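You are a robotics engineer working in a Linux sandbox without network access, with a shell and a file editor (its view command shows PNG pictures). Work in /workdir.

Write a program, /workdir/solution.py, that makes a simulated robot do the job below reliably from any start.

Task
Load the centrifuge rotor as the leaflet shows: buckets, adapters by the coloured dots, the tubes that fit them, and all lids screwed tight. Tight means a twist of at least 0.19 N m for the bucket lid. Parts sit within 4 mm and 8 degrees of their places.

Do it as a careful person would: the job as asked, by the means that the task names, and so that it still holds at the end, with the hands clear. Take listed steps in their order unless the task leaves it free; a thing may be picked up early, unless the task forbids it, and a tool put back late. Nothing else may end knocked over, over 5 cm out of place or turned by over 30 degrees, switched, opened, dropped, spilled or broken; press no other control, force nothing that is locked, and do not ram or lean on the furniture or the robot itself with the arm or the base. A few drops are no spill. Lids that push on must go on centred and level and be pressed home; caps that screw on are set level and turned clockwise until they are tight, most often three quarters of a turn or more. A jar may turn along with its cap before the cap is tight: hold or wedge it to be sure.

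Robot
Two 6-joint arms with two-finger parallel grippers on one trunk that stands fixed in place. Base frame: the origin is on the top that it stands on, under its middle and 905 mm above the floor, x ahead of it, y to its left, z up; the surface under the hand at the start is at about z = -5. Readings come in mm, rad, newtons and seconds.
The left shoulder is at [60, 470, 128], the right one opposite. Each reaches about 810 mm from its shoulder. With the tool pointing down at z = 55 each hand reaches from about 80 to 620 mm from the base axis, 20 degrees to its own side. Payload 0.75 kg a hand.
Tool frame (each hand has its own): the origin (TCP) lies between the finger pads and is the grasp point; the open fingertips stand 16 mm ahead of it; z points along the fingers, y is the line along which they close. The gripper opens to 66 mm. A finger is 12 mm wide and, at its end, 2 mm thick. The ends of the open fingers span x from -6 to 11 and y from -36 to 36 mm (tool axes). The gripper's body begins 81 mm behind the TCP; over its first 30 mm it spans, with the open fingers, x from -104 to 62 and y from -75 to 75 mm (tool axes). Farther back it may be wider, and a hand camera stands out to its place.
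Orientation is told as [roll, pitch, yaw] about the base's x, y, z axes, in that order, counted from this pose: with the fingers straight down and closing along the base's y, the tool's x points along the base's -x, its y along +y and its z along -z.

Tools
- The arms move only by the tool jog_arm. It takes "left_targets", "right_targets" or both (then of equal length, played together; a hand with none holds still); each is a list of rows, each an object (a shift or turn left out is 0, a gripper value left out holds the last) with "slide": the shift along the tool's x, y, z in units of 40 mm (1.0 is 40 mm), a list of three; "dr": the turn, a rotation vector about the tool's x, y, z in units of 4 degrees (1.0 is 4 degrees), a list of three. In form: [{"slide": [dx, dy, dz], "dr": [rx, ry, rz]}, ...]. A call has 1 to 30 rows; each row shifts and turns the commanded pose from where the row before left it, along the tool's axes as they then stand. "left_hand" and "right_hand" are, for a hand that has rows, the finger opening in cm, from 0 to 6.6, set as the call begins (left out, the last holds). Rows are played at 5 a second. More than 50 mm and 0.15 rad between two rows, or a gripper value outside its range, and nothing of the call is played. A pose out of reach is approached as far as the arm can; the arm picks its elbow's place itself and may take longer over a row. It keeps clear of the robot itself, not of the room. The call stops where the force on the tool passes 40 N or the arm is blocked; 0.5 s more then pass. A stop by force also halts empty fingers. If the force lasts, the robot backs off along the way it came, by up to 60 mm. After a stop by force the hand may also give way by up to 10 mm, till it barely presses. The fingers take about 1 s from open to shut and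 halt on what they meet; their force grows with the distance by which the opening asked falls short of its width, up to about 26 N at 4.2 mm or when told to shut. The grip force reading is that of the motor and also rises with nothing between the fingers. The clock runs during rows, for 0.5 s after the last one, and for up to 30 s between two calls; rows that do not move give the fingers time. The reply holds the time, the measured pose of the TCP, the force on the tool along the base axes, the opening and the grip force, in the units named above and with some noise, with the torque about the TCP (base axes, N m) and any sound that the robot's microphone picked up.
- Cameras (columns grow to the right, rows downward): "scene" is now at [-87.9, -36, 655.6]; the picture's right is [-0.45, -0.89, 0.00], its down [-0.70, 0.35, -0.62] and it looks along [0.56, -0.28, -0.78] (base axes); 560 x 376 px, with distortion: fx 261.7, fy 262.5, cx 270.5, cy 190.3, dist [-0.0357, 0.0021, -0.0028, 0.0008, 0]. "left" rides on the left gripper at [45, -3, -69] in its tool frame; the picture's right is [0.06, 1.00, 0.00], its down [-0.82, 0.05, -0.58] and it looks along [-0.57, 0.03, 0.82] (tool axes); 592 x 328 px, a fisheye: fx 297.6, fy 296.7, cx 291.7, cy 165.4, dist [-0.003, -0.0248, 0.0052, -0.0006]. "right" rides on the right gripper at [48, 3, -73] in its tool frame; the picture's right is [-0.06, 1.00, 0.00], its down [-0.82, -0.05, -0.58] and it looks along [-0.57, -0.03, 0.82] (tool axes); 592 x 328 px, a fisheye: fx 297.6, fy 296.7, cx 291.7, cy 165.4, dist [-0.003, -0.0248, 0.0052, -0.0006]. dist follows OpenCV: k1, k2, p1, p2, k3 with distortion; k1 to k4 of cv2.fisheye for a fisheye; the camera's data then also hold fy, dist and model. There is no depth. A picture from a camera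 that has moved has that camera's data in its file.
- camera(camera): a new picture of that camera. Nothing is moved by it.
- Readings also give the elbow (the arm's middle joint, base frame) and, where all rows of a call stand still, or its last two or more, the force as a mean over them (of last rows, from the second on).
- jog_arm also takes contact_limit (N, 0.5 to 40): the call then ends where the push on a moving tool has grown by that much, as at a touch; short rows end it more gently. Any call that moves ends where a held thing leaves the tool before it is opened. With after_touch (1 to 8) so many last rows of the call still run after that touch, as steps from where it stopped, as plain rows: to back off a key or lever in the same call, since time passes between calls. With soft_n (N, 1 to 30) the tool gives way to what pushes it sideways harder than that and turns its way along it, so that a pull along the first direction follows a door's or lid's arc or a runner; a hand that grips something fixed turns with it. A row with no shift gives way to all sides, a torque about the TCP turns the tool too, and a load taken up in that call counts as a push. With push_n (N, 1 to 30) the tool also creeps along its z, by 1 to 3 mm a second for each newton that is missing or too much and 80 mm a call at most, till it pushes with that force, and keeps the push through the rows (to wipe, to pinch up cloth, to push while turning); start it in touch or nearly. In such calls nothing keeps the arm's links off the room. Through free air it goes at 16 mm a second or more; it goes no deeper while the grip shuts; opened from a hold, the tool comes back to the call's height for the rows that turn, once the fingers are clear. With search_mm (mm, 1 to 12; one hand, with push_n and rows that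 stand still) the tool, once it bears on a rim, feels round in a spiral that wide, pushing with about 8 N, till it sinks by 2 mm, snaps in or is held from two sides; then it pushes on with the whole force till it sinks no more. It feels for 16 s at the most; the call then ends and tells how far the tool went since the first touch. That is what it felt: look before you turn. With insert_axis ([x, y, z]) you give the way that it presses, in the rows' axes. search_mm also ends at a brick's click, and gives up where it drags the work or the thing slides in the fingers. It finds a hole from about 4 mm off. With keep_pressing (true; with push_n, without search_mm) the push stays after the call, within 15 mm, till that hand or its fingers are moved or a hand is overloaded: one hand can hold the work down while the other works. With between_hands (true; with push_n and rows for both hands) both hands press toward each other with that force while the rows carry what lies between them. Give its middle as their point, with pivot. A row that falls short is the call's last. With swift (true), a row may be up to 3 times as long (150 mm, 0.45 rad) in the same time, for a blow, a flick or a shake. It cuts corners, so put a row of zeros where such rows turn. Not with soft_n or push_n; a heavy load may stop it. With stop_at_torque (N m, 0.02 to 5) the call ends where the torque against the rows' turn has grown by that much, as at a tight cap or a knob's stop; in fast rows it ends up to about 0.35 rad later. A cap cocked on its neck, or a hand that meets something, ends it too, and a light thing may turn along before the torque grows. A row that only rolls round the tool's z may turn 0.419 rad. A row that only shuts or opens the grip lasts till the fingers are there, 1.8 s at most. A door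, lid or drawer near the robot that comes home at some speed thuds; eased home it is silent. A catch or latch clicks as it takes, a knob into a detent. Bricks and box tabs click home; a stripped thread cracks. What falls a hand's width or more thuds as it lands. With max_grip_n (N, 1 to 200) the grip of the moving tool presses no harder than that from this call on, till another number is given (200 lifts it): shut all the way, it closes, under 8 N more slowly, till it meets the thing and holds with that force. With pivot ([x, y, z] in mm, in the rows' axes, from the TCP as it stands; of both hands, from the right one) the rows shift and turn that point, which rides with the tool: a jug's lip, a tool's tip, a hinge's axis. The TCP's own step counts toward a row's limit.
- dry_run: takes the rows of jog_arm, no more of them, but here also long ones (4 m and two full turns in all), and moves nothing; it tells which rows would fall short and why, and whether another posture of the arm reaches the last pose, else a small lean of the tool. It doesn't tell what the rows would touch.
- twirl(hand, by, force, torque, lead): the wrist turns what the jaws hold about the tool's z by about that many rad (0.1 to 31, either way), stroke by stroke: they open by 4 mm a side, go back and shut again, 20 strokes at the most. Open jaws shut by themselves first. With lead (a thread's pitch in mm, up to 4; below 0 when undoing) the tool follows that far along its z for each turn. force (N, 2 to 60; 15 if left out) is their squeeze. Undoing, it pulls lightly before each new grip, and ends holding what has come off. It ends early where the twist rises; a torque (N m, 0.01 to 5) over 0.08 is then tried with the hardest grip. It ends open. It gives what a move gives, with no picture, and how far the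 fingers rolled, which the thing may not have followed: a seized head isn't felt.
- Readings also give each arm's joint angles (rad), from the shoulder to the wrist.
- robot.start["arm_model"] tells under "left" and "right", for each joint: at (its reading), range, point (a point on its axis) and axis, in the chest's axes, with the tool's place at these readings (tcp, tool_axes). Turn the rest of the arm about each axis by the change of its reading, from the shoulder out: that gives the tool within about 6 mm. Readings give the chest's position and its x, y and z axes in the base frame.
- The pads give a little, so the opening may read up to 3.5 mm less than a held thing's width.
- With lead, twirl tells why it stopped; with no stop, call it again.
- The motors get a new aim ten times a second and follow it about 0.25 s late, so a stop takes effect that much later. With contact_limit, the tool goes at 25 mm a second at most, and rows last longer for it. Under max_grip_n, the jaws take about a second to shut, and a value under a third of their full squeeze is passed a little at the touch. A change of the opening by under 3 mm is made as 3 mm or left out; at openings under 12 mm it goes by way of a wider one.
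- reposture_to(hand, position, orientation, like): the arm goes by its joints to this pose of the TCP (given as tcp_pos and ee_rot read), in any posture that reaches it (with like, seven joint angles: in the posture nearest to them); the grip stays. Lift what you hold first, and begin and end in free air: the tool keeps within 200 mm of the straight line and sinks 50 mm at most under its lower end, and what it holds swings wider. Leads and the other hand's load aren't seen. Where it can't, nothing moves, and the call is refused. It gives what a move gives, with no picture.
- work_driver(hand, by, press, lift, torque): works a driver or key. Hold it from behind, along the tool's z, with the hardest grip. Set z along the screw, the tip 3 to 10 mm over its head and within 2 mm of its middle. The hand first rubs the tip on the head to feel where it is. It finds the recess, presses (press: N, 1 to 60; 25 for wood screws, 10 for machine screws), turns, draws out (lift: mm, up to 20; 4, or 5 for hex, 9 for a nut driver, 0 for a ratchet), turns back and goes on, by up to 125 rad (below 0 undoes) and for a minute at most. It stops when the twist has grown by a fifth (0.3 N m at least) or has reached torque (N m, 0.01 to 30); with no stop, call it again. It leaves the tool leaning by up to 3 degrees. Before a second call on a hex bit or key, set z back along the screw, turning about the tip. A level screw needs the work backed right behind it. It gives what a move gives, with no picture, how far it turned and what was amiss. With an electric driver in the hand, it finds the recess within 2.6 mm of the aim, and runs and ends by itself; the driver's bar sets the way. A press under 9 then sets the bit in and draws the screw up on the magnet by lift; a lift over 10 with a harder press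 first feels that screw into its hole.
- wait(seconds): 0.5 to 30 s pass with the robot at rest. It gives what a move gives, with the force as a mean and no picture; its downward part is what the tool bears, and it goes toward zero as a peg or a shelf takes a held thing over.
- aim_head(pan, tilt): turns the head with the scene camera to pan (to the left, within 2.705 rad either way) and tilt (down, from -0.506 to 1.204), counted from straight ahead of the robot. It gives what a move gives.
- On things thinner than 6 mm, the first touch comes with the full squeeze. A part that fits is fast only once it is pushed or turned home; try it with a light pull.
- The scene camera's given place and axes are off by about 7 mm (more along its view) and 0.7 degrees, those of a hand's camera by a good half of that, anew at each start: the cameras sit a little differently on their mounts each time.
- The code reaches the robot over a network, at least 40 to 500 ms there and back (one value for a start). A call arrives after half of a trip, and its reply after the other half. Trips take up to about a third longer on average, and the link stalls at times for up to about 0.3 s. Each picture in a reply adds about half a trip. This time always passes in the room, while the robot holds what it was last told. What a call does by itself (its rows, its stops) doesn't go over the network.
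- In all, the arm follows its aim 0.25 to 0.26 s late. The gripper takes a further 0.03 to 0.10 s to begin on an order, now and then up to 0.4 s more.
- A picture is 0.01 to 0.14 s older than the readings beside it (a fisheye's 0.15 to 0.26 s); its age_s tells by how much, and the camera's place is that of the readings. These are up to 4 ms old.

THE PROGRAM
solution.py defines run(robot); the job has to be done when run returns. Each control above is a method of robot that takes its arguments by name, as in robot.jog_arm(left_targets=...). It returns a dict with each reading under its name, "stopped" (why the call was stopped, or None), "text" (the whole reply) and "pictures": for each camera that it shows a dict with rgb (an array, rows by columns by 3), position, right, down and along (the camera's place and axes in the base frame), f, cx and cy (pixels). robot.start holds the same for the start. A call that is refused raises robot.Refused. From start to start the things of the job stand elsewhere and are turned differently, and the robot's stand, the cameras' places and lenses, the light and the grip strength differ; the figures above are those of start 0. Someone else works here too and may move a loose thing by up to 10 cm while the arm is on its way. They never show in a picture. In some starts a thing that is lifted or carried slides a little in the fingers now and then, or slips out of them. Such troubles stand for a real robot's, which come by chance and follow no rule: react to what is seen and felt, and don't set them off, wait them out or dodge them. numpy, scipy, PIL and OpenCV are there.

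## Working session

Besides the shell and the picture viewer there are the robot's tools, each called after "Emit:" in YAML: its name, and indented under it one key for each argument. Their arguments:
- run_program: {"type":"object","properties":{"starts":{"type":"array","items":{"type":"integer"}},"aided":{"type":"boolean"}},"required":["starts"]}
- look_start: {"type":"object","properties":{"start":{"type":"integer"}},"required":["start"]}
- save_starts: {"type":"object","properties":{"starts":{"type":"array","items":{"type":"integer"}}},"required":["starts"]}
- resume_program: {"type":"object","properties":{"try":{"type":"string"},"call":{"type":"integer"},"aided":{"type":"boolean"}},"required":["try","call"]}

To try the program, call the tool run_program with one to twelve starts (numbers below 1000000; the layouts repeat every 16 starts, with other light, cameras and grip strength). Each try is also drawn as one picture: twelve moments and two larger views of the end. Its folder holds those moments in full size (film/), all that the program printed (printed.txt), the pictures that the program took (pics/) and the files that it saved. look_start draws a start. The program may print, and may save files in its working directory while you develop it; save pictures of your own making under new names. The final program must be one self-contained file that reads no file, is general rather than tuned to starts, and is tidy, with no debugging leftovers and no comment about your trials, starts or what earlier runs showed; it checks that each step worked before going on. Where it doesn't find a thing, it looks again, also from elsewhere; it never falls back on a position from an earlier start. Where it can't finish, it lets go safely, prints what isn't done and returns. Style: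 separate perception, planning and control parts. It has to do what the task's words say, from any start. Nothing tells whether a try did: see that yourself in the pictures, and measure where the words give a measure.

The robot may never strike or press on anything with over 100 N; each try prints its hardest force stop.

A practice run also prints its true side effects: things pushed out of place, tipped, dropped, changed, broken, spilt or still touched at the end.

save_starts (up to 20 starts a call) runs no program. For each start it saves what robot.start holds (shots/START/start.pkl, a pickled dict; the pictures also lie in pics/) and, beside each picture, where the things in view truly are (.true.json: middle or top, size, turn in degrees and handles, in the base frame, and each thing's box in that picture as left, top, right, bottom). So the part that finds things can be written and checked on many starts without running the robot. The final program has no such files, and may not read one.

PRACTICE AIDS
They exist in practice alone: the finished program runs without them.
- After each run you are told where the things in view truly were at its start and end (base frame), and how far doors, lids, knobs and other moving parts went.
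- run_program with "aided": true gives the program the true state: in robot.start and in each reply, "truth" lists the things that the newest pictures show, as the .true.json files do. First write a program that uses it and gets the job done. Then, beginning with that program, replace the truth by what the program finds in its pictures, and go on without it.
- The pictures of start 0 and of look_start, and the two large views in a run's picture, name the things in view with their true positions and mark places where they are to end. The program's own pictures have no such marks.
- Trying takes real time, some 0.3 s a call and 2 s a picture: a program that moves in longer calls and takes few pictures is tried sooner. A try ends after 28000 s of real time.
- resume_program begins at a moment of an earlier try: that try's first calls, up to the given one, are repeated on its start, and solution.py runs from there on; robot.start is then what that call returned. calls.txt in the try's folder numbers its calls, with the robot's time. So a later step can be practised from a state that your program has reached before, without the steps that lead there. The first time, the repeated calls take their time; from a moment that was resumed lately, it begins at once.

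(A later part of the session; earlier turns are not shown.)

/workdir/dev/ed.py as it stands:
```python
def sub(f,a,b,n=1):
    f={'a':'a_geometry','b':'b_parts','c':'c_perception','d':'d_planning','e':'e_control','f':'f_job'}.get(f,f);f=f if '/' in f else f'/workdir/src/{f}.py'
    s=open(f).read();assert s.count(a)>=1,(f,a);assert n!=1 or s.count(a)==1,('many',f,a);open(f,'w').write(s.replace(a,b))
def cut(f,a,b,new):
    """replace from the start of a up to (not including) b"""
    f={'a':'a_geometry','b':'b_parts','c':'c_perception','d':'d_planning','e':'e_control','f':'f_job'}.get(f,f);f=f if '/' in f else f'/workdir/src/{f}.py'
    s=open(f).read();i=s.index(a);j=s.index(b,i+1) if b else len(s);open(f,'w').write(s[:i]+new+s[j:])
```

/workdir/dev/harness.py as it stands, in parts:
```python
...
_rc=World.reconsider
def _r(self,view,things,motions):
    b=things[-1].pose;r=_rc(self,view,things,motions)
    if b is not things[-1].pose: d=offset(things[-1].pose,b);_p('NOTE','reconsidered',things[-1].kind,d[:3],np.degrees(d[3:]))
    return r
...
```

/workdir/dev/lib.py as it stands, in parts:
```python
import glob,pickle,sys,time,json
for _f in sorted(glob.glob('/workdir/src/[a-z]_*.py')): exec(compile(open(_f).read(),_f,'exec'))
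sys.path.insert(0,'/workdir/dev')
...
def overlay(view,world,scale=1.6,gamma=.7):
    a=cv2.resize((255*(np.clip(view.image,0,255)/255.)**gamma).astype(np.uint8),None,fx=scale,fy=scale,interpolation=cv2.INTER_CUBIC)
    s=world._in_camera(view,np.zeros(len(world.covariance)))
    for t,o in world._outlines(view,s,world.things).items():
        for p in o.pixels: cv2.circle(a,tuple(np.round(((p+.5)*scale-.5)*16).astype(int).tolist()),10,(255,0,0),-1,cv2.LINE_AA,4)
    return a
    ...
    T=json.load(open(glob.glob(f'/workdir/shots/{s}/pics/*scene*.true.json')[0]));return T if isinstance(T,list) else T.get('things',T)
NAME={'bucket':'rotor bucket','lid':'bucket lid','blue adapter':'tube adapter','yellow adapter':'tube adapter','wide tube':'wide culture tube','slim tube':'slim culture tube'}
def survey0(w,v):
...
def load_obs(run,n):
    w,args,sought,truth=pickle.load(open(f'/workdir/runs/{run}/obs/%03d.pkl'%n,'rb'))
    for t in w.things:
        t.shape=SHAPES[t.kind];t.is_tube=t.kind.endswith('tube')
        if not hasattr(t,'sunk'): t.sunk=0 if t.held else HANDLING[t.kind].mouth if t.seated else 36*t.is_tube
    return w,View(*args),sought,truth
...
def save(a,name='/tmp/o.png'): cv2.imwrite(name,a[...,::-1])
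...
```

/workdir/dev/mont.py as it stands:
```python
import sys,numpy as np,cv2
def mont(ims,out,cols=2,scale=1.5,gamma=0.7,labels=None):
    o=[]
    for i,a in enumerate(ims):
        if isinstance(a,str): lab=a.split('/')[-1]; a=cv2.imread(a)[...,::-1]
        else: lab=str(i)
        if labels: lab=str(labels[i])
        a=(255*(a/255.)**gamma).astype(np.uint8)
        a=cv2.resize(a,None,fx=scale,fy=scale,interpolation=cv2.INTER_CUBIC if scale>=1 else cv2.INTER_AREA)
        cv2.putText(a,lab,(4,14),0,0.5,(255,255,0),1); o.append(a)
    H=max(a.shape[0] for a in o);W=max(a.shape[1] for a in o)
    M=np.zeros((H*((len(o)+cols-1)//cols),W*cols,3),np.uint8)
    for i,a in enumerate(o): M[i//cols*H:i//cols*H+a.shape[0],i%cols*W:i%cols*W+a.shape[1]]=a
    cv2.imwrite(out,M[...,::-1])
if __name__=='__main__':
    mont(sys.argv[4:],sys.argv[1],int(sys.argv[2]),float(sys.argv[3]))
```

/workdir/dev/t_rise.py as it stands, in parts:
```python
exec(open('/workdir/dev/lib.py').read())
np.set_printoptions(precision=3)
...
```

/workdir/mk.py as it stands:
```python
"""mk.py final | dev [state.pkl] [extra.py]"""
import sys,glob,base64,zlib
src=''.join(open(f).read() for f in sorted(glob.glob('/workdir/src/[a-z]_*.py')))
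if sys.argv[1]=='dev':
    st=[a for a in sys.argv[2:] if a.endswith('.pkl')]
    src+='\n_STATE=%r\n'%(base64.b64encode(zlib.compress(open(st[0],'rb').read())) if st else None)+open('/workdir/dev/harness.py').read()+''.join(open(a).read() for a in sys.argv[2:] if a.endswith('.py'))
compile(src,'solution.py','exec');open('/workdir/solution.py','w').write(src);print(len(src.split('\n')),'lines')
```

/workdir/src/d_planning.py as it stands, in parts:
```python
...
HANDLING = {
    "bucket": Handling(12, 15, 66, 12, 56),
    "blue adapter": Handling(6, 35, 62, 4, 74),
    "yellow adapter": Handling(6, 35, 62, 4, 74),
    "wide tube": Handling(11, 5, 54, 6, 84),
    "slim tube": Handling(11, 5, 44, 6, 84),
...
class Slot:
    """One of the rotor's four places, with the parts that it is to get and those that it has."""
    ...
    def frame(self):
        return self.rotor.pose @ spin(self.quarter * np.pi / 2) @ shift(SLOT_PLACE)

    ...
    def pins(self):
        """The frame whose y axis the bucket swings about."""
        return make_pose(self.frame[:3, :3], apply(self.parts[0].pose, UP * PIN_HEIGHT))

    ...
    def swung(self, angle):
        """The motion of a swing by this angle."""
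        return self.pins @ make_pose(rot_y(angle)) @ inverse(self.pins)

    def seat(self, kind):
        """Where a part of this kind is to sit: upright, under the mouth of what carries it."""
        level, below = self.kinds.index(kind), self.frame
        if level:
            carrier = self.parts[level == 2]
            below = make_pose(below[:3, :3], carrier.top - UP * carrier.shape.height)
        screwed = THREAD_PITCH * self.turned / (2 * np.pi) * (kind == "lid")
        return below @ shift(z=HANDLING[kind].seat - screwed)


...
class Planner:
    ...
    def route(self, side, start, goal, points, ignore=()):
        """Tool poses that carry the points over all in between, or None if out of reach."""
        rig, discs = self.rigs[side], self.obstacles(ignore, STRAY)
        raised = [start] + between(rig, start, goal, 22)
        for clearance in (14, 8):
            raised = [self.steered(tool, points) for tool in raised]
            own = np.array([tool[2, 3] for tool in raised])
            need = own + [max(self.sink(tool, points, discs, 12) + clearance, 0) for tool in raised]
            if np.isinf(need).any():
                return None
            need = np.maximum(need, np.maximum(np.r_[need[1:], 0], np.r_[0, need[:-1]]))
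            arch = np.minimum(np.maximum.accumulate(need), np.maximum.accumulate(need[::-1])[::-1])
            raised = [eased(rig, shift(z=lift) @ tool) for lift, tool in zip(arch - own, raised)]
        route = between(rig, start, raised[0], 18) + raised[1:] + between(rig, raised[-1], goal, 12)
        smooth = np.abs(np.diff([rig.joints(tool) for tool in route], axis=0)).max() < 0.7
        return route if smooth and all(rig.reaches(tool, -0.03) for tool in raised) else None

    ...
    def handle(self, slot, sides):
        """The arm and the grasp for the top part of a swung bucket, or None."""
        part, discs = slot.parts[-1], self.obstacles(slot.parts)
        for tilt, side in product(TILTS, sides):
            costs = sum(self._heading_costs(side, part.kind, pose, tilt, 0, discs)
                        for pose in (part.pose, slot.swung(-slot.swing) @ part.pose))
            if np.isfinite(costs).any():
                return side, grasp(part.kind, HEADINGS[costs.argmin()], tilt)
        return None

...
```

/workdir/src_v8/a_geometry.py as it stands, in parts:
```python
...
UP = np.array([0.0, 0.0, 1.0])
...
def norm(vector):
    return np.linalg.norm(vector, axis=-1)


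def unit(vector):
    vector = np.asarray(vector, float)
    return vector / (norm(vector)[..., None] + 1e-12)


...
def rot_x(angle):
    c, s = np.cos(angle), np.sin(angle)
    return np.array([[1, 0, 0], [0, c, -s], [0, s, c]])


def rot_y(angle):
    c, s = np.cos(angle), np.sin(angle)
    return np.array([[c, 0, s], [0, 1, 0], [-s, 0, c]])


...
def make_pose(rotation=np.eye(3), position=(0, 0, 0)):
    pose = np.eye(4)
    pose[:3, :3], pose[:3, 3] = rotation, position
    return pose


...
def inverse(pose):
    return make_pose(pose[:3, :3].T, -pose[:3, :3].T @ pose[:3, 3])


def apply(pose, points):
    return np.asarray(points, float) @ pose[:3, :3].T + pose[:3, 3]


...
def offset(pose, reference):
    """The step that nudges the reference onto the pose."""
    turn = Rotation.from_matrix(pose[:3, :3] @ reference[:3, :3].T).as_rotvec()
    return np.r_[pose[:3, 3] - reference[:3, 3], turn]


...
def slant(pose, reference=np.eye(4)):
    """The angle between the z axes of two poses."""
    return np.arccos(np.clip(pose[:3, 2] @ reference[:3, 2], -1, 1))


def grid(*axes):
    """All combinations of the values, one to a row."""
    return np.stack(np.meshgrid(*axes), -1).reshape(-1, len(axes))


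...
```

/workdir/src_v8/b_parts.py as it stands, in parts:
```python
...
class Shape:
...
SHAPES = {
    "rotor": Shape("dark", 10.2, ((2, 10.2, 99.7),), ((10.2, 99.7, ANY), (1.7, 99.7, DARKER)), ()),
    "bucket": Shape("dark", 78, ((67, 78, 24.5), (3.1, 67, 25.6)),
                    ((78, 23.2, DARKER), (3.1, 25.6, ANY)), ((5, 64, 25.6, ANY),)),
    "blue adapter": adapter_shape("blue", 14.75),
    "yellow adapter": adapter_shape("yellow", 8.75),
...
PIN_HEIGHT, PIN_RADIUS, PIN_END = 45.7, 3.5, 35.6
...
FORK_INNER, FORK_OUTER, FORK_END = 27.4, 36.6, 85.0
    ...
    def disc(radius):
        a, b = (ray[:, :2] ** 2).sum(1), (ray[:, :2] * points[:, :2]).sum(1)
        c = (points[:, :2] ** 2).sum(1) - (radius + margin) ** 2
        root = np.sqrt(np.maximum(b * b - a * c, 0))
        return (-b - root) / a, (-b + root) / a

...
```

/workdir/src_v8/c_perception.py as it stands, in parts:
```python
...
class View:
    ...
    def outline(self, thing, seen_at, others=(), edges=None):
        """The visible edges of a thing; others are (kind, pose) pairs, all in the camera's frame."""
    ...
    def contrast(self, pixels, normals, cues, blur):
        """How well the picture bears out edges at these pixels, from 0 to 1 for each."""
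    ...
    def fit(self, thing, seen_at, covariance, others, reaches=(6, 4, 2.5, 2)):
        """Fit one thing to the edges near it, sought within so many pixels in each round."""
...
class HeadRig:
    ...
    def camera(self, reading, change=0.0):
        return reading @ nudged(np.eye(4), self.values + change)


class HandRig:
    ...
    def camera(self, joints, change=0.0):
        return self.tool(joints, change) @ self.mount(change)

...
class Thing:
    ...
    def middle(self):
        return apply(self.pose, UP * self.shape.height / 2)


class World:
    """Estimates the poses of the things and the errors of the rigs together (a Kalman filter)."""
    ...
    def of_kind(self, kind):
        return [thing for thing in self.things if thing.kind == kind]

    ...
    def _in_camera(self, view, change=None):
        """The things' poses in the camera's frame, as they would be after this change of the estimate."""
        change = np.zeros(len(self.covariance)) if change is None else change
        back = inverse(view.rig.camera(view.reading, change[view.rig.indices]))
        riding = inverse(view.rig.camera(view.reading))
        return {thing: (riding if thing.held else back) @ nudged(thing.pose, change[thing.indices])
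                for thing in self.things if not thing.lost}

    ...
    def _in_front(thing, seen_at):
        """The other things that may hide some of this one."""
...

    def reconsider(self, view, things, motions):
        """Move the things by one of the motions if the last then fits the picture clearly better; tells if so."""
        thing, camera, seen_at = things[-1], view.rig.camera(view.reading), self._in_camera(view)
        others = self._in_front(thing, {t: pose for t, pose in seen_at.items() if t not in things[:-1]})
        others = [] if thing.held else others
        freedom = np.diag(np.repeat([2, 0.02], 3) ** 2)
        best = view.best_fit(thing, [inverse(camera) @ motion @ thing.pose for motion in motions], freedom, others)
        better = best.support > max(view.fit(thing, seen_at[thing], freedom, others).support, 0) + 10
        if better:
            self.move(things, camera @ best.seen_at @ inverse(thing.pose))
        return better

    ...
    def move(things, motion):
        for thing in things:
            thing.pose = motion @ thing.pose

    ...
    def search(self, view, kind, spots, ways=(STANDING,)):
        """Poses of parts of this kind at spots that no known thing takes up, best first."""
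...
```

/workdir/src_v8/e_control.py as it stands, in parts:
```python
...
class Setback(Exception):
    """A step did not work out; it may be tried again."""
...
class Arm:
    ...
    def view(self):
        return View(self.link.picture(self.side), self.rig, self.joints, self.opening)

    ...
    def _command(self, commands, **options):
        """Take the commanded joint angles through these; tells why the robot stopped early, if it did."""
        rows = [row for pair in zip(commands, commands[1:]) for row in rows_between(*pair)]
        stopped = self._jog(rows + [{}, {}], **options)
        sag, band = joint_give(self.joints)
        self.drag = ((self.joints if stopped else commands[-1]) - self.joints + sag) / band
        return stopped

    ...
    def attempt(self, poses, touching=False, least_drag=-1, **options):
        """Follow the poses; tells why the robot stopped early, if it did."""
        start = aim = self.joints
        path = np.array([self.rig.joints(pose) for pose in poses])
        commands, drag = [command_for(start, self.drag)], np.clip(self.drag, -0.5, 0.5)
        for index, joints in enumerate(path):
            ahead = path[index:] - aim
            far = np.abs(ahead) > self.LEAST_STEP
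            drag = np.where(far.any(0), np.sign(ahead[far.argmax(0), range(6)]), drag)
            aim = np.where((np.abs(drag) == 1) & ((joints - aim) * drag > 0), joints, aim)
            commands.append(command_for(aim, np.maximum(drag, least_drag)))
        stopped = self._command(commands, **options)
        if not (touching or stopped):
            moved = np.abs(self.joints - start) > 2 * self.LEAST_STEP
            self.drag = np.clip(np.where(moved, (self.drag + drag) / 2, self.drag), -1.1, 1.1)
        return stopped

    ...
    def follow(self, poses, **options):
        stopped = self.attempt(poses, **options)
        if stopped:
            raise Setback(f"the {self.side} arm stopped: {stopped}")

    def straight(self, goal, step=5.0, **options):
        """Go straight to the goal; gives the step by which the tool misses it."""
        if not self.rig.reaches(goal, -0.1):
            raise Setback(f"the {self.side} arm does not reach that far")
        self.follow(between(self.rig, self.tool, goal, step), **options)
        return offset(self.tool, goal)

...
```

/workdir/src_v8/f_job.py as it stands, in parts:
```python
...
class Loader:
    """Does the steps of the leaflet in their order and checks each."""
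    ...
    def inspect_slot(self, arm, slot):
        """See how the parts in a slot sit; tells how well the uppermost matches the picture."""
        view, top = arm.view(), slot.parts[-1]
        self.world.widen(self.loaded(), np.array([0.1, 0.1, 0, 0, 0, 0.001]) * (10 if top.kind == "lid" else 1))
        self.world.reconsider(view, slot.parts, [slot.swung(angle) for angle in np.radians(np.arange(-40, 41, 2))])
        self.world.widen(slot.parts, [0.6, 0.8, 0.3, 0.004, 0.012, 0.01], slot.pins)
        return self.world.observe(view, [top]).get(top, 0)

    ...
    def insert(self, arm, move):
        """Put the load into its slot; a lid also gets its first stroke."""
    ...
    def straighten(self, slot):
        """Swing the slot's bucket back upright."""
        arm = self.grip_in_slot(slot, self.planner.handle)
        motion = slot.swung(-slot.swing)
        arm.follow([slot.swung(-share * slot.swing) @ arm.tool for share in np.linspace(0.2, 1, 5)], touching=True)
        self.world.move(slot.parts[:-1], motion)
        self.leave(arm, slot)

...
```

```bash
cd /workdir && grep -n "DISC\|10\.2\|HUB_" src/b_parts.py | head
cat > dev/t_swung.py <<'E'
exec(open('/workdir/dev/lib.py').read())
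def slot_of(w,lid):
    rotor=w.things[0];s=min((Slot(rotor,q) for q in range(4)),key=lambda s:norm(s.frame[:2,3]-lid.middle[:2]))
    s.parts=[min(w.of_kind(k),key=lambda t:norm(t.middle[:2]-s.frame[:2,3])) for k in s.kinds[:s.kinds.index(lid.kind)+1]];return s
rows=[]
for a in sys.argv[1:]:
    r,n=a.split(':');w,v,sought,T=load_obs(r,int(n));s=slot_of(w,sought[0])
    L=Loader.__new__(Loader);L.world=w;L.slots=[s]
    class A: view=lambda self:v
    m=L.inspect_slot(A(),s);print(a,'match %.2f swing %.1f'%(m,np.degrees(s.swing)),offset(s.pins,s.frame)[:3],'lid',sought[0].middle);rows.append(overlay(v,w,1.0))
rows+=[0*rows[0]]*(-len(rows)%2);save(np.vstack([np.hstack(rows[i:i+2]) for i in range(0,len(rows),2)]))
E
O="026_start136:191 026_start136:193 026_start120:215 026_start120:217 027_start136:12"; python3 dev/t_swung.py $O; sed -n '216,242p' src/c_perception.py
```

```text
44:    "rotor": Shape("dark", 10.2, ((2, 10.2, 99.7),), ((10.2, 99.7, ANY), (1.7, 99.7, DARKER)), ()),
59:HUB_HALF, HUB_TOP = 35.4, 67.3
128:    quarter = [ring_edges(HUB_TOP + 0.3, DOT_RADIUS, ANY, 16, (DOT_PLACE, 0)),
129:               line_edges((HUB_HALF, -23, HUB_TOP), (HUB_HALF, 23, HUB_TOP), (-1, 0, 0), LIGHTER, 9)]
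131:        quarter.append(line_edges((41, y, HUB_TOP), (56, y, HUB_TOP), (0, inward, 0), LIGHTER, 4))
135:HUB_EDGES = hub_edges()
136:HUB_BOXES = [(30, HUB_TOP, -HUB_HALF, HUB_HALF, -HUB_HALF, HUB_HALF)] + [
137:    (42, HUB_TOP, *box) for band in ((FORK_INNER, FORK_OUTER), (-FORK_OUTER, -FORK_INNER))
159:        edges.append(HUB_EDGES)
179:        solids += [(slab(2, *box[:2]), slab(0, *box[2:4]), slab(1, *box[4:])) for box in HUB_BOXES]
026_start136:191 match 0.19 swing -1.1 [-1.56  0.92 59.08] lid [273.16 -20.1  112.71]
026_start136:193 match 0.12 swing -1.1 [-1.56  0.92 59.08] lid [273.09 -20.36 112.71]
026_start120:215 match 0.09 swing -0.1 [-0.34 -0.63 57.37] lid [275.19 -22.02 110.96]
026_start120:217 match 0.06 swing -0.1 [-0.35 -0.63 57.37] lid [275.38 -22.09 110.96]
027_start136:12 match 0.28 swing -2.0 [-1.75  0.99 59.34] lid [273.38 -21.43 113.56]
    def fit(self, thing, seen_at, covariance, others, reaches=(6, 4, 2.5, 2)):
        """Fit one thing to the edges near it, sought within so many pixels in each round."""
        start = seen_at
        for reach in reaches:
            outline = self.outline(thing, seen_at, others)
            if len(outline.cues) < 20:
                return Fit(start)
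            information, pull, match = self.evidence(outline, seen_at, reach)
            pull = pull + information @ offset(seen_at, start)
            seen_at = nudged(start, np.linalg.solve(np.eye(6) + covariance @ information, covariance @ pull))
        return Fit(seen_at, match, len(outline.cues))

    def wide_fit(self, thing, seen_at, covariance, others, pivot=0.0):
        """Fit one thing that may be far off, shifted and turned about this height of its axis."""
        outline = self.outline(thing, seen_at, others)
        if len(outline.cues):
            seen_at = self.align([outline], apply(seen_at, UP * pivot), covariance) @ seen_at
        return self.fit(thing, seen_at, covariance, others)

    def best_fit(self, thing, guesses, covariance, others):
        """The best of the fits from the most promising guesses."""
        outlines = [self.outline(thing, guess, others) for guess in guesses]
        scores = [np.sum(self.contrast(o.pixels, o.normals, o.cues, 2.0 if self.lens.fisheye else 1.0) - 0.2)
                  if len(o.cues) else 0 for o in outlines]
        fits = [self.fit(thing, guesses[index], covariance, others) for index in np.argsort(scores)[-6:]]
        return max(fits, key=lambda fit: fit.support)
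```

```bash
cd /workdir && cat > /tmp/e.py <<'E'
exec(open('/workdir/dev/ed.py').read())
sub('d','''        """The motion of a swing by this angle."""
        return self.pins @ make_pose(rot_y(angle)) @ inverse(self.pins)
''','''        """The motion of a swing by this angle; far from upright, the bucket's foot rides up on the rotor's disc."""
        swing = abs(self.swing + angle)
        propped = SHAPES["rotor"].height + PIN_HEIGHT * np.cos(swing) + SHAPES["bucket"].radius * np.sin(swing)
        height = max(propped, HANDLING["bucket"].seat + PIN_HEIGHT)
        return self.frame @ make_pose(rot_y(angle), UP * height) @ inverse(self.pins)
''')
sub('e','''        stopped = self._command(commands, **options)
''','''        if "stop_at_torque" in options:
            # The robot watches the torque about the axis of the first row, so that row only rolls.
            commands.insert(1, np.r_[commands[0][:5], commands[1][5]])
        stopped = self._command(commands, **options)
''')
E
python3 /tmp/e.py; O="026_start136:191 026_start136:193 026_start120:215 026_start120:217 027_start136:12"; python3 dev/t_swung.py $O
```

```text
026_start136:191 match 0.19 swing -1.1 [-1.56  0.92 59.08] lid [273.16 -20.1  112.71]
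026_start136:193 match 0.12 swing -1.1 [-1.56  0.92 59.08] lid [273.09 -20.36 112.71]
026_start120:215 match 0.09 swing -0.1 [-0.34 -0.63 57.37] lid [275.19 -22.02 110.96]
026_start120:217 match 0.06 swing -0.1 [-0.35 -0.63 57.37] lid [275.38 -22.09 110.96]
027_start136:12 match 0.28 swing -2.0 [-1.75  0.99 59.34] lid [273.38 -21.43 113.56]
```

View /tmp/o.png

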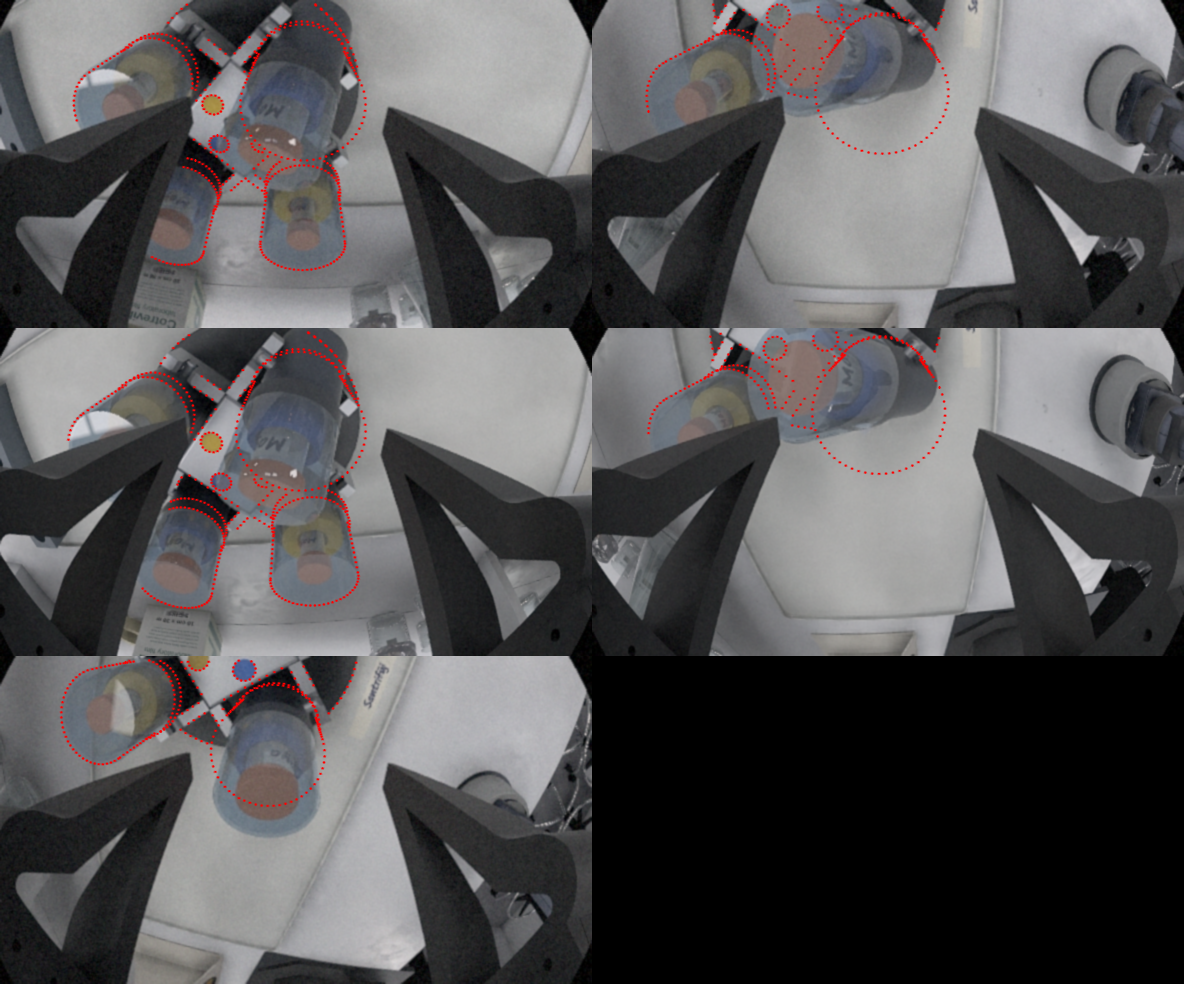

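```bash
cd /workdir && cat > /tmp/e.py <<'E'
exec(open('/workdir/dev/ed.py').read())
cut('d','''        """The frame whose y axis the bucket swings about."""''','''    def seat(self, kind):''','''        """The frame in the middle of the bucket's pins, with y along them and z toward the top part."""
        middle = apply(self.parts[0].pose, UP * PIN_HEIGHT)
        axis = unit(self.parts[-1].top - middle)
        outward = unit(np.cross(self.frame[:3, 1], axis))
        return make_pose(np.c_[outward, np.cross(axis, outward), axis], middle)

    @property
    def swing(self):
        """How far the bucket is swung from upright."""
        return np.arcsin(self.pins[:3, 2] @ self.frame[:3, 0]) if self.parts else 0.0

    def swung_to(self, swing, side=0):
        """The motion that swings the bucket to this angle; propped on the rotor's disc, it leans to the side."""
        hanging = HANDLING["bucket"].seat + PIN_HEIGHT
        propped = SHAPES["rotor"].height + PIN_HEIGHT * np.cos(swing) + SHAPES["bucket"].radius * abs(np.sin(swing))
        lift = max(propped - hanging, 0)
        attitude = rot_x(side * lift / PIN_END) @ rot_y(swing)
        return self.frame @ make_pose(attitude, UP * (hanging + lift)) @ inverse(self.pins)

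''')
sub('d','slot.swung(-slot.swing) @ part.pose','slot.swung_to(0) @ part.pose')
sub('f','''        self.world.reconsider(view, slot.parts, [slot.swung(angle) for angle in np.radians(np.arange(-40, 41, 2))])
''','''        swings = [slot.swung_to(angle, side) for angle, side in grid(np.radians(np.arange(-40, 41, 2)), (-1, 0, 1))]
        self.world.reconsider(view, slot.parts, swings)
''')
sub('f','''        motion = slot.swung(-slot.swing)
        arm.follow([slot.swung(-share * slot.swing) @ arm.tool for share in np.linspace(0.2, 1, 5)], touching=True)
''','''        motion = slot.swung_to(0)
        arm.straight(motion @ arm.tool, touching=True)
''')
sub('d','for tool in raised) else None','for tool in raised[1:]) else None')
E
python3 /tmp/e.py; sed -n '/def pins/,/def seat/p' src/d_planning.py | tail -8; grep -n "swung(" src/*.py dev/mock.py; O="026_start136:191 026_start136:193 026_start120:215 026_start120:217 027_start136:12"; python3 dev/t_swung.py $O
```

```text
        """The motion that swings the bucket to this angle; propped on the rotor's disc, it leans to the side."""
        hanging = HANDLING["bucket"].seat + PIN_HEIGHT
        propped = SHAPES["rotor"].height + PIN_HEIGHT * np.cos(swing) + SHAPES["bucket"].radius * abs(np.sin(swing))
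        lift = max(propped - hanging, 0)
        attitude = rot_x(side * lift / PIN_END) @ rot_y(swing)
        return self.frame @ make_pose(attitude, UP * (hanging + lift)) @ inverse(self.pins)

    def seat(self, kind):
026_start136:191 match 0.19 swing -1.1 [-1.56  0.92 59.08] lid [273.16 -20.1  112.71]
026_start136:193 match 0.11 swing -1.1 [-1.56  0.92 59.08] lid [273.09 -20.36 112.71]
026_start120:215 match 0.50 swing -29.1 [ 0.93  1.31 63.35] lid [299.47 -33.08 109.82]
026_start120:217 match 0.06 swing -0.1 [-0.35 -0.63 57.37] lid [275.38 -22.1  110.96]
027_start136:12 match 0.31 swing -5.3 [-0.65  0.69 59.27] lid [277.69 -23.79 113.39]
```

```bash
cd /workdir && cat > /tmp/t.py <<'E'
import sys;sys.argv=sys.argv[:1]
exec(open('/workdir/dev/t_swung.py').read().split('rows=[]')[0])
rows=[]
for a,B,Ld in (('026_start136:191',(268,-17,60),(291,-27,115)),('026_start136:193',(268,-17,60),(291,-27,115)),('026_start120:217',(268,-17,60),(290,-26,116)),('027_start136:12',(272,-20,59),(265,-4,117))):
    r,n=a.split(':');w,v,sought,T=load_obs(r,int(n));s=slot_of(w,sought[0]);lid=sought[0]
    ax=s.frame[:3,:3].T@unit(np.subtract(Ld,B));print(a,'true swing %.1f lean %.1f'%tuple(np.degrees(np.arcsin(ax[:2]))),'pins rel',s.frame[:3,:3].T@(B+6.7*unit(np.subtract(Ld,B))-(269.5,-20.5,60.7)))
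    cam=v.rig.camera(v.reading);seen=w._in_camera(v);others=w._in_front(lid,{t:p for t,p in seen.items() if t not in s.parts[:-1]});fr=np.diag(np.repeat([2,.02],3)**2)
    R=[]
    for ang in range(-40,41,2):
        for side in (-2,-1.5,-1,-.5,0,.5,1,1.5,2):
            g=inverse(cam)@s.swung_to(np.radians(ang),side)@lid.pose;o=v.outline(lid,g,others);sc=np.sum(v.contrast(o.pixels,o.normals,o.cues,2.0)-.2)
            f=v.fit(lid,g,fr,others);R.append((f.support,f.match,sc,ang,side,f))
    R.sort(key=lambda r:-r[0]);rank=lambda x:sum(r[2]>x for r in R)
    for x in R[:4]: p=inverse(s.frame)@cam@x[5].seen_at;print('  sup %.0f match %.2f score %.0f ang %d side %.1f'%x[:5],'rank',rank(x[2]),np.degrees(np.arcsin(p[:2,2])),apply(p,-UP*23.6))
    w.move(s.parts,cam@R[0][5].seen_at@inverse(lid.pose));rows.append(overlay(v,w,1.0))
save(np.vstack([np.hstack(rows[i:i+2]) for i in range(0,len(rows),2)]))
E
python3 /tmp/t.py; grep -n -A3 "def support" src/c_perception.py
```

```text
026_start136:191 true swing -23.1 lean -7.9 pins rel [ 0.85 -2.47  5.4 ]
  sup 6 match 0.51 score 23 ang -28 side 1.0 rank 2 [-28.03  -7.11] [-0.43 -0.19 61.64]
  sup 6 match 0.50 score 24 ang -28 side 1.5 rank 1 [-27.64  -9.3 ] [-0.46  0.94 61.76]
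  sup 4 match 0.48 score 22 ang -26 side 1.5 rank 4 [-26.77  -9.01] [-0.84  0.37 61.65]
  sup -1 match 0.44 score 24 ang -26 side 1.0 rank 0 [-26.46  -6.86] [-1.1  -0.26 61.4 ]
026_start136:193 true swing -23.1 lean -7.9 pins rel [ 0.85 -2.47  5.4 ]
  sup 13 match 0.59 score 10 ang -28 side 2.0 rank 27 [-28.48 -11.29] [ 1.19  1.96 61.93]
  sup 11 match 0.57 score 21 ang -26 side 1.5 rank 2 [-27.51  -8.63] [ 0.49  0.09 61.89]
  sup 6 match 0.52 score 20 ang -28 side 1.5 rank 3 [-27.57  -8.95] [ 0.34  0.48 61.58]
  sup 6 match 0.52 score 21 ang -26 side 1.0 rank 0 [-25.92  -6.52] [-1.08 -0.67 61.8 ]
026_start120:217 true swing -21.5 lean -7.9 pins rel [ 1.02 -2.47  5.47]
  sup 10 match 0.57 score 10 ang -30 side 2.0 rank 17 [-29.96 -10.9 ] [ 1.74  1.44 62.68]
  sup 10 match 0.57 score 20 ang -28 side 1.5 rank 0 [-28.67  -8.76] [ 0.75 -0.07 62.32]
  sup 9 match 0.56 score 13 ang -28 side 2.0 rank 10 [-29.41 -10.9 ] [ 1.41  1.37 62.71]
  sup 8 match 0.54 score 16 ang -26 side 1.5 rank 5 [-27.99  -8.79] [ 0.4  -0.13 62.35]
027_start136:12 true swing 15.3 lean -6.6 pins rel [ 0.28 -2.84  4.71]
  sup 20 match 0.63 score 26 ang 16 side 1.5 rank 3 [17.85 -7.8 ] [-1.65 -0.53 62.39]
  sup 19 match 0.62 score 25 ang 18 side 1.5 rank 4 [19.25 -8.03] [-2.67 -0.32 62.7 ]
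  sup 17 match 0.60 score 30 ang 16 side 2.0 rank 0 [16.55 -9.54] [-0.98  0.36 62.3 ]
  sup 17 match 0.60 score 21 ang 20 side 2.0 rank 9 [ 20.02 -10.57] [-3.23  1.01 62.2 ]
94:    def support(self):
95-        return self.count * (self.match - 0.45)
96-
97-
```

View /tmp/o.png

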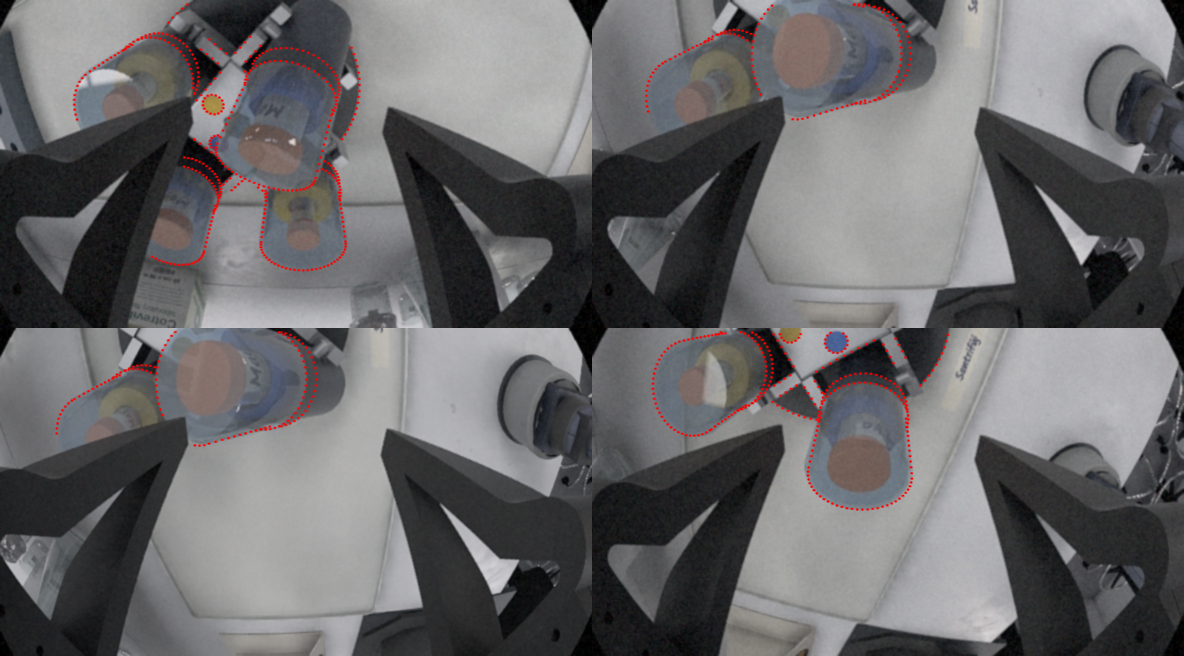

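```bash
cd /workdir && cat > /tmp/e.py <<'E'
exec(open('/workdir/dev/ed.py').read())
sub('d','side * lift / PIN_END','side * lift / FORK_INNER')
sub('c','def reconsider(self, view, things, motions):','def reconsider(self, view, things, motions, least_support=10):')
sub('c','best.support > max(view.fit(thing, seen_at[thing], freedom, others).support, 0) + 10','best.support > max(view.fit(thing, seen_at[thing], freedom, others).support + 10, least_support)')
sub('f','self.world.reconsider(view, slot.parts, swings)','self.world.reconsider(view, slot.parts, swings, least_support=0)')
E
python3 /tmp/e.py; O="026_start136:191 026_start136:193 026_start120:215 026_start120:217 027_start136:12"; python3 dev/t_swung.py $O
cat > dev/t_swung2.py <<'E'
import sys,re;pat=sys.argv[1];sys.argv=sys.argv[:1]
exec(open('/workdir/dev/t_swung.py').read().split('rows=[]')[0])
R={};t0=time.time()
for f in sorted(glob.glob(f'/workdir/runs/{pat}/trace.txt')):
    r=f.split('/')[3];on=False
    for l in open(f):
        if '> inspect_slot' in l: on=True
        elif on and (m:=re.search(r'obs (\d+)',l)):
            on=False;w,v,sought,T=load_obs(r,int(m[1]));s=slot_of(w,sought[0]);b=sought[0].top
            L=Loader.__new__(Loader);L.world=w;L.slots=[s]
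            class A: view=lambda self:v
            x=L.inspect_slot(A(),s);d=norm(sought[0].top-b);R.setdefault(sought[0].kind,[]).append((x,abs(np.degrees(s.swing)),d))
            if abs(s.swing)>.07 or d>4: print(r,m[1],sought[0].kind,'match %.2f swing %.1f moved %.1f'%(x,np.degrees(s.swing),d))
for k,v in R.items(): v=np.array(v);print(k,len(v),'match',np.percentile(v[:,0],[0,5,50]),'swing',np.percentile(v[:,1],[50,95,100]),'moved',np.percentile(v[:,2],[50,95,100]))
print('s/view',(time.time()-t0)/sum(map(len,R.values())))
E
export OMP_NUM_THREADS=1 OPENBLAS_NUM_THREADS=1; python3 dev/t_swung2.py '023_*' > /tmp/a.txt 2>&1 & python3 dev/t_swung2.py '026_*' > /tmp/b.txt 2>&1; wait; cat /tmp/a.txt; grep -v "136 19[3-9]\|136 20\|120 2[12][0-9]\|120 23" /tmp/b.txt
```

```text
026_start136:191 match 0.50 swing -28.1 [ 0.18  0.75 63.  ] lid [297.82 -30.62 109.55]
026_start136:193 match 0.62 swing -28.3 [ 0.27  1.82 63.03] lid [297.28 -30.44 109.81]
026_start120:215 match 0.54 swing -30.8 [ 0.31  2.07 63.74] lid [299.52 -33.45 109.49]
026_start120:217 match 0.61 swing -31.4 [-0.44  2.04 63.39] lid [299.83 -33.08 108.79]
027_start136:12 match 0.60 swing 17.0 [ 1.14  1.79 61.9 ] lid [268.25  -3.06 113.84]
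023_start70 134 lid match 0.64 swing 0.8 moved 5.2
023_start77 153 lid match 0.64 swing 1.8 moved 4.7
023_start78 153 lid match 0.56 swing -2.3 moved 4.3
023_start79 148 lid match 0.60 swing -2.4 moved 4.2
023_start79 164 lid match 0.70 swing 1.7 moved 4.2
bucket 48 match [0.68 0.72 0.8 ] swing [0.29 1.72 2.2 ] moved [0.56 1.29 1.41]
yellow adapter 24 match [0.88 0.91 0.95] swing [0.8  1.41 1.7 ] moved [0.55 1.03 1.12]
blue adapter 24 match [0.93 0.95 0.97] swing [0.37 0.85 1.02] moved [0.69 1.28 1.37]
slim tube 24 match [0.67 0.7  0.8 ] swing [0.46 1.13 1.3 ] moved [0.83 1.72 2.  ]
wide tube 24 match [0.8  0.81 0.89] swing [0.53 0.94 1.2 ] moved [0.88 1.62 1.83]
lid 158 match [0.39 0.46 0.56] swing [0.9  1.94 2.69] moved [1.08 3.18 5.16]
s/view 0.3813219607271106
026_start106 142 lid match 0.63 swing 1.1 moved 4.0
026_start114 144 lid match 0.63 swing -2.1 moved 4.7
026_start114 189 lid match 0.63 swing -0.5 moved 4.5
026_start133 198 lid match 0.68 swing -1.7 moved 4.4
026_start136 191 lid match 0.50 swing -28.1 moved 42.5
026_start181 142 lid match 0.64 swing -0.6 moved 4.5
026_start197 169 lid match 0.67 swing -1.9 moved 4.4
bucket 48 match [0.62 0.71 0.83] swing [0.27 1.44 2.14] moved [0.71 1.31 1.41]
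blue adapter 24 match [0.94 0.94 0.96] swing [0.43 1.35 1.98] moved [0.76 1.66 1.66]
yellow adapter 24 match [0.9  0.9  0.96] swing [0.87 1.59 1.7 ] moved [0.62 1.17 1.26]
slim tube 24 match [0.72 0.72 0.86] swing [0.81 1.49 1.74] moved [0.62 1.1  1.27]
wide tube 24 match [0.82 0.84 0.87] swing [0.41 1.62 1.87] moved [0.79 1.59 1.83]
lid 192 match [0.45 0.49 0.58] swing [ 1.09 27.98 31.42] moved [ 1.43 41.12 43.89]
s/view 0.36377816115106854
```

```bash
cd /workdir && cat > dev/t_swung3.py <<'E'
import sys,re;src=sys.argv[1];sys.argv=sys.argv[:1]
exec(open('/workdir/dev/lib.py').read().replace('/workdir/src/',f'/workdir/{src}/'))
exec(open('/workdir/dev/t_swung.py').read().split('rows=[]')[0].split('\n',1)[1])
E=[];trig=[];_r=World.reconsider
def rc(*a,**k): x=_r(*a,**k);trig.append(x);return x
World.reconsider=rc
for f in sorted(glob.glob(f'/workdir/runs/024*/trace.txt')+glob.glob(f'/workdir/runs/019*/trace.txt')):
    r=f.split('/')[3];on=False;e=[]
    if r=='024_start85': continue
    for l in open(f):
        if '> inspect_slot' in l: on=True
        elif on and (m:=re.search(r'obs (\d+)',l)):
            on=False;w,v,sought,T=load_obs(r,int(m[1]));t=sought[0]
            if t.kind!='lid': continue
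            s=slot_of(w,t);L=Loader.__new__(Loader);L.world=w;L.slots=[s]
            class A: view=lambda self:v
            L.inspect_slot(A(),s);x=min((x for x in T if x['name']=='bucket lid'),key=lambda x:norm(t.middle-x['centre']));e.append(np.r_[t.middle-x['centre'],np.degrees(slant(t.pose))-x['tilt']])
    e=np.array(e);e[:,:3]-=np.median(e[:,:3],0);E.append(e)
E=np.vstack(E);trig=np.array(trig);q=[50,90,100]
for k in (~trig,trig): print(src,k.sum(),'xy',np.percentile(norm(E[k,:2]),q),'z',np.percentile(abs(E[k,2]),q),'tilt',np.percentile(abs(E[k,3]),q))
E
export OMP_NUM_THREADS=1 OPENBLAS_NUM_THREADS=1; python3 dev/t_swung3.py src_v8 > /tmp/a.txt 2>&1 & python3 dev/t_swung3.py src; wait; cat /tmp/a.txt
```

```text
src 301 xy [0.61 1.24 1.97] z [0.28 0.8  1.84] tilt [1.5  2.24 3.76]
src 14 xy [0.87 1.65 1.95] z [1.02 1.72 1.91] tilt [2.59 3.22 3.66]
src_v8 315 xy [0.61 1.26 1.98] z [0.28 0.81 1.84] tilt [1.5  2.22 3.76]
Traceback (most recent call last):
  File "/workdir/dev/t_swung3.py", line 20, in <module>
    for k in (~trig,trig): print(src,k.sum(),'xy',np.percentile(norm(E[k,:2]),q),'z',np.percentile(abs(E[k,2]),q),'tilt',np.percentile(abs(E[k,3]),q))
                                                  ~~~~~~~~~~~~~^^^^^^^^^^^^^^^^^
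IndexError: index -1 is out of bounds for axis 0 with size 0
```

```bash
cd /workdir && rm -rf src_v9 && cp -r src src_v9 && python3 mk.py dev runs/026_start136/state/0619.pkl
```

```text
2255 lines
```

Emit:
resume_program:
  try: "026_start136"
  call: 619
  aided: true

```text
start 136: the program ran to its end; ended at 1279 s after 5 calls; force stops 0; side effects: none; picture: runs/029_start136/film.png
truly, at the start (base frame, mm): rotor bucket middle [312.0, 104.0, 42.0], turned 2.0 degrees; tube adapter middle [267.0, -234.0, 48.0], turned -88.0 degrees; wide culture tube middle [241.0, -405.0, 64.0], turned -88.0 degrees; rotor bucket middle [308.0, 203.0, 42.0], turned 2.0 degrees; tube adapter middle [357.0, -230.0, 48.0], turned -88.0 degrees; slim culture tube middle [303.0, -402.0, 64.0], turned -88.0 degrees; rotor bucket middle [402.0, 107.0, 42.0], turned 2.0 degrees; tube adapter middle [360.0, -310.0, 48.0], turned -88.0 degrees; wide culture tube middle [427.0, -397.0, 64.0], turned -88.0 degrees; rotor bucket middle [398.0, 207.0, 42.0], turned 2.0 degrees; tube adapter middle [270.0, -314.0, 48.0], turned -88.0 degrees; slim culture tube middle [365.0, -400.0, 64.0], turned -88.0 degrees; bucket lid middle [222.0, 100.0, 34.0], turned -88.0 degrees; bucket lid middle [218.0, 195.0, 34.0], turned -88.0 degrees; bucket lid middle [259.0, 291.0, 34.0], turned -88.0 degrees; bucket lid middle [349.0, 295.0, 34.0], turned -88.0 degrees
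truly, at the end (base frame, mm): rotor bucket middle [274.0, -116.0, 54.0], turned 47.0 degrees; tube adapter middle [371.0, -110.0, 64.0], turned -88.0 degrees; wide culture tube middle [281.0, -24.0, 84.0], turned -44.0 degrees; rotor bucket middle [372.0, -111.0, 54.0], turned -43.0 degrees; tube adapter middle [366.0, -15.0, 64.0], turned -73.0 degrees; slim culture tube middle [367.0, -15.0, 82.0], turned -40.0 degrees; rotor bucket middle [268.0, -16.0, 60.0], turned 133.0 degrees; tube adapter middle [273.0, -19.0, 68.0], turned -60.0 degrees; wide culture tube middle [371.0, -110.0, 82.0], turned -84.0 degrees; rotor bucket middle [366.0, -15.0, 54.0], turned -134.0 degrees; tube adapter middle [274.0, -116.0, 64.0], turned -59.0 degrees; slim culture tube middle [274.0, -116.0, 82.0], turned -46.0 degrees; bucket lid middle [366.0, -15.0, 115.0], turned 131.0 degrees; bucket lid middle [372.0, -111.0, 115.0], turned 111.0 degrees; bucket lid middle [294.0, -31.0, 113.0], turned 89.0 degrees; bucket lid middle [274.0, -116.0, 115.0], turned 86.0 degrees
Traceback (most recent call last):
  File "solution.py", line 2252, in run
    try: _run(robot)
         ~~~~^^^^^^^
  File "solution.py", line 2153, in run
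    loader.load()
    ~~~~~~~~~~~^^
  File "solution.py", line 2127, in load
    self.advance()
    ~~~~~~~~~~~~^^
  File "solution.py", line 2234, in g
    r=f(self,*a,**k)
  File "solution.py", line 2072, in advance
    self.tighten(slack[0])
    ~~~~~~~~~~~~^^^^^^^^^^
  File "solution.py", line 2234, in g
    r=f(self,*a,**k)
  File "solution.py", line 2022, in tighten
    arm = self.grip_in_slot(slot, self.planner.stroke)
  File "solution.py", line 2011, in grip_in_slot
    self.inspect_slot(arm, slot)
    ~~~~~~~~~~~~~~~~~^^^^^^^^^^^
  File "solution.py", line 2234, in g
    r=f(self,*a,**k)
  File "solution.py", line 1779, in inspect_slot
    self.world.reconsider(view, slot.parts, swings, least_support=0)
    ~~~~~~~~~~~~~~~~~~~~~^^^^^^^^^^^^^^^^^^^^^^^^^^^^^^^^^^^^^^^^^^^
TypeError: _r() got an unexpected keyword argument 'least_support'

calls 624 wall 51
```

```bash
cd /workdir && grep -v "slot [yws]\|slot blue\| obs " runs/029_start136/trace.txt | cut -c1-175 | head -50
```

```text
 619  > advance t=1265 wall 40
 620    > tighten
 621      go l 15 [272.9 -20.6 181.9] err [-0.  -0.4  1.6] [-0.1  0.   0. ] q6 -155 F [ 11.7 -27.2   7.9] Tz -0.03 w 65.8
 621      > inspect_slot
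 622  > withdraw
 623    go l 25 [241.5 415.5 294.9] err [-0.   1.7 -0.1] [ 0.3 -0.  -0.1] q6 -0 F [ 8.  -4.4  6.6] Tz 0.02 w 65.8
 624    go l 11 [207.2 592.3 295.9] err [ 1.9 -0.1  0.9] [-0.2 -0.2  0.2] q6 -1 F [-5.  -5.5 -7.3] Tz -0.03 w 65.8
```

```bash
cd /workdir && cat > /tmp/e.py <<'E'
exec(open('/workdir/dev/ed.py').read())
sub('/workdir/dev/harness.py','def _r(self,view,things,motions):','def _r(self,view,things,motions,**k):')
sub('/workdir/dev/harness.py','_rc(self,view,things,motions)','_rc(self,view,things,motions,**k)')
sub('f','''        self.inspect_slot(arm, slot)
        if self.rotor.misses:
            raise Setback("the rotor is not seen where it was")
''','''        planned = part.top
        self.inspect_slot(arm, slot)
        if self.rotor.misses or norm(part.top - planned) > 10:
            raise Setback(f"the rotor's {part.kind} is not seen where it was")
''')
E
python3 /tmp/e.py && python3 mk.py dev runs/026_start136/state/0619.pkl
```

```text
2256 lines
```

Emit:
resume_program:
  try: "026_start136"
  call: 619
  aided: true

```text
start 136: the program ran to its end; ended at 1338 s after 33 calls; force stops 0; side effects: none; picture: runs/030_start136/film.png
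truly, at the start (base frame, mm): rotor bucket middle [312.0, 104.0, 42.0], turned 2.0 degrees; tube adapter middle [267.0, -234.0, 48.0], turned -88.0 degrees; wide culture tube middle [241.0, -405.0, 64.0], turned -88.0 degrees; rotor bucket middle [308.0, 203.0, 42.0], turned 2.0 degrees; tube adapter middle [357.0, -230.0, 48.0], turned -88.0 degrees; slim culture tube middle [303.0, -402.0, 64.0], turned -88.0 degrees; rotor bucket middle [402.0, 107.0, 42.0], turned 2.0 degrees; tube adapter middle [360.0, -310.0, 48.0], turned -88.0 degrees; wide culture tube middle [427.0, -397.0, 64.0], turned -88.0 degrees; rotor bucket middle [398.0, 207.0, 42.0], turned 2.0 degrees; tube adapter middle [270.0, -314.0, 48.0], turned -88.0 degrees; slim culture tube middle [365.0, -400.0, 64.0], turned -88.0 degrees; bucket lid middle [222.0, 100.0, 34.0], turned -88.0 degrees; bucket lid middle [218.0, 195.0, 34.0], turned -88.0 degrees; bucket lid middle [259.0, 291.0, 34.0], turned -88.0 degrees; bucket lid middle [349.0, 295.0, 34.0], turned -88.0 degrees
truly, at the end (base frame, mm): rotor bucket middle [274.0, -116.0, 54.0], turned 47.0 degrees; tube adapter middle [371.0, -110.0, 64.0], turned -88.0 degrees; wide culture tube middle [271.0, -21.0, 82.0], turned -41.0 degrees; rotor bucket middle [372.0, -111.0, 54.0], turned -43.0 degrees; tube adapter middle [366.0, -15.0, 64.0], turned -73.0 degrees; slim culture tube middle [367.0, -15.0, 82.0], turned -40.0 degrees; rotor bucket middle [270.0, -21.0, 54.0], turned 136.0 degrees; tube adapter middle [270.0, -21.0, 64.0], turned -55.0 degrees; wide culture tube middle [371.0, -110.0, 82.0], turned -84.0 degrees; rotor bucket middle [366.0, -15.0, 54.0], turned -134.0 degrees; tube adapter middle [274.0, -116.0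, 64.0], turned -59.0 degrees; slim culture tube middle [274.0, -116.0, 82.0], turned -46.0 degrees; bucket lid middle [366.0, -15.0, 115.0], turned 131.0 degrees; bucket lid middle [371.0, -111.0, 115.0], turned 111.0 degrees; bucket lid middle [270.0, -21.0, 115.0], turned 94.0 degrees; bucket lid middle [274.0, -116.0, 115.0], turned 86.0 degrees
622 the rotor's lid is not seen where it was
The rotor is loaded and all four lids are tight.
calls 652 wall 77
```

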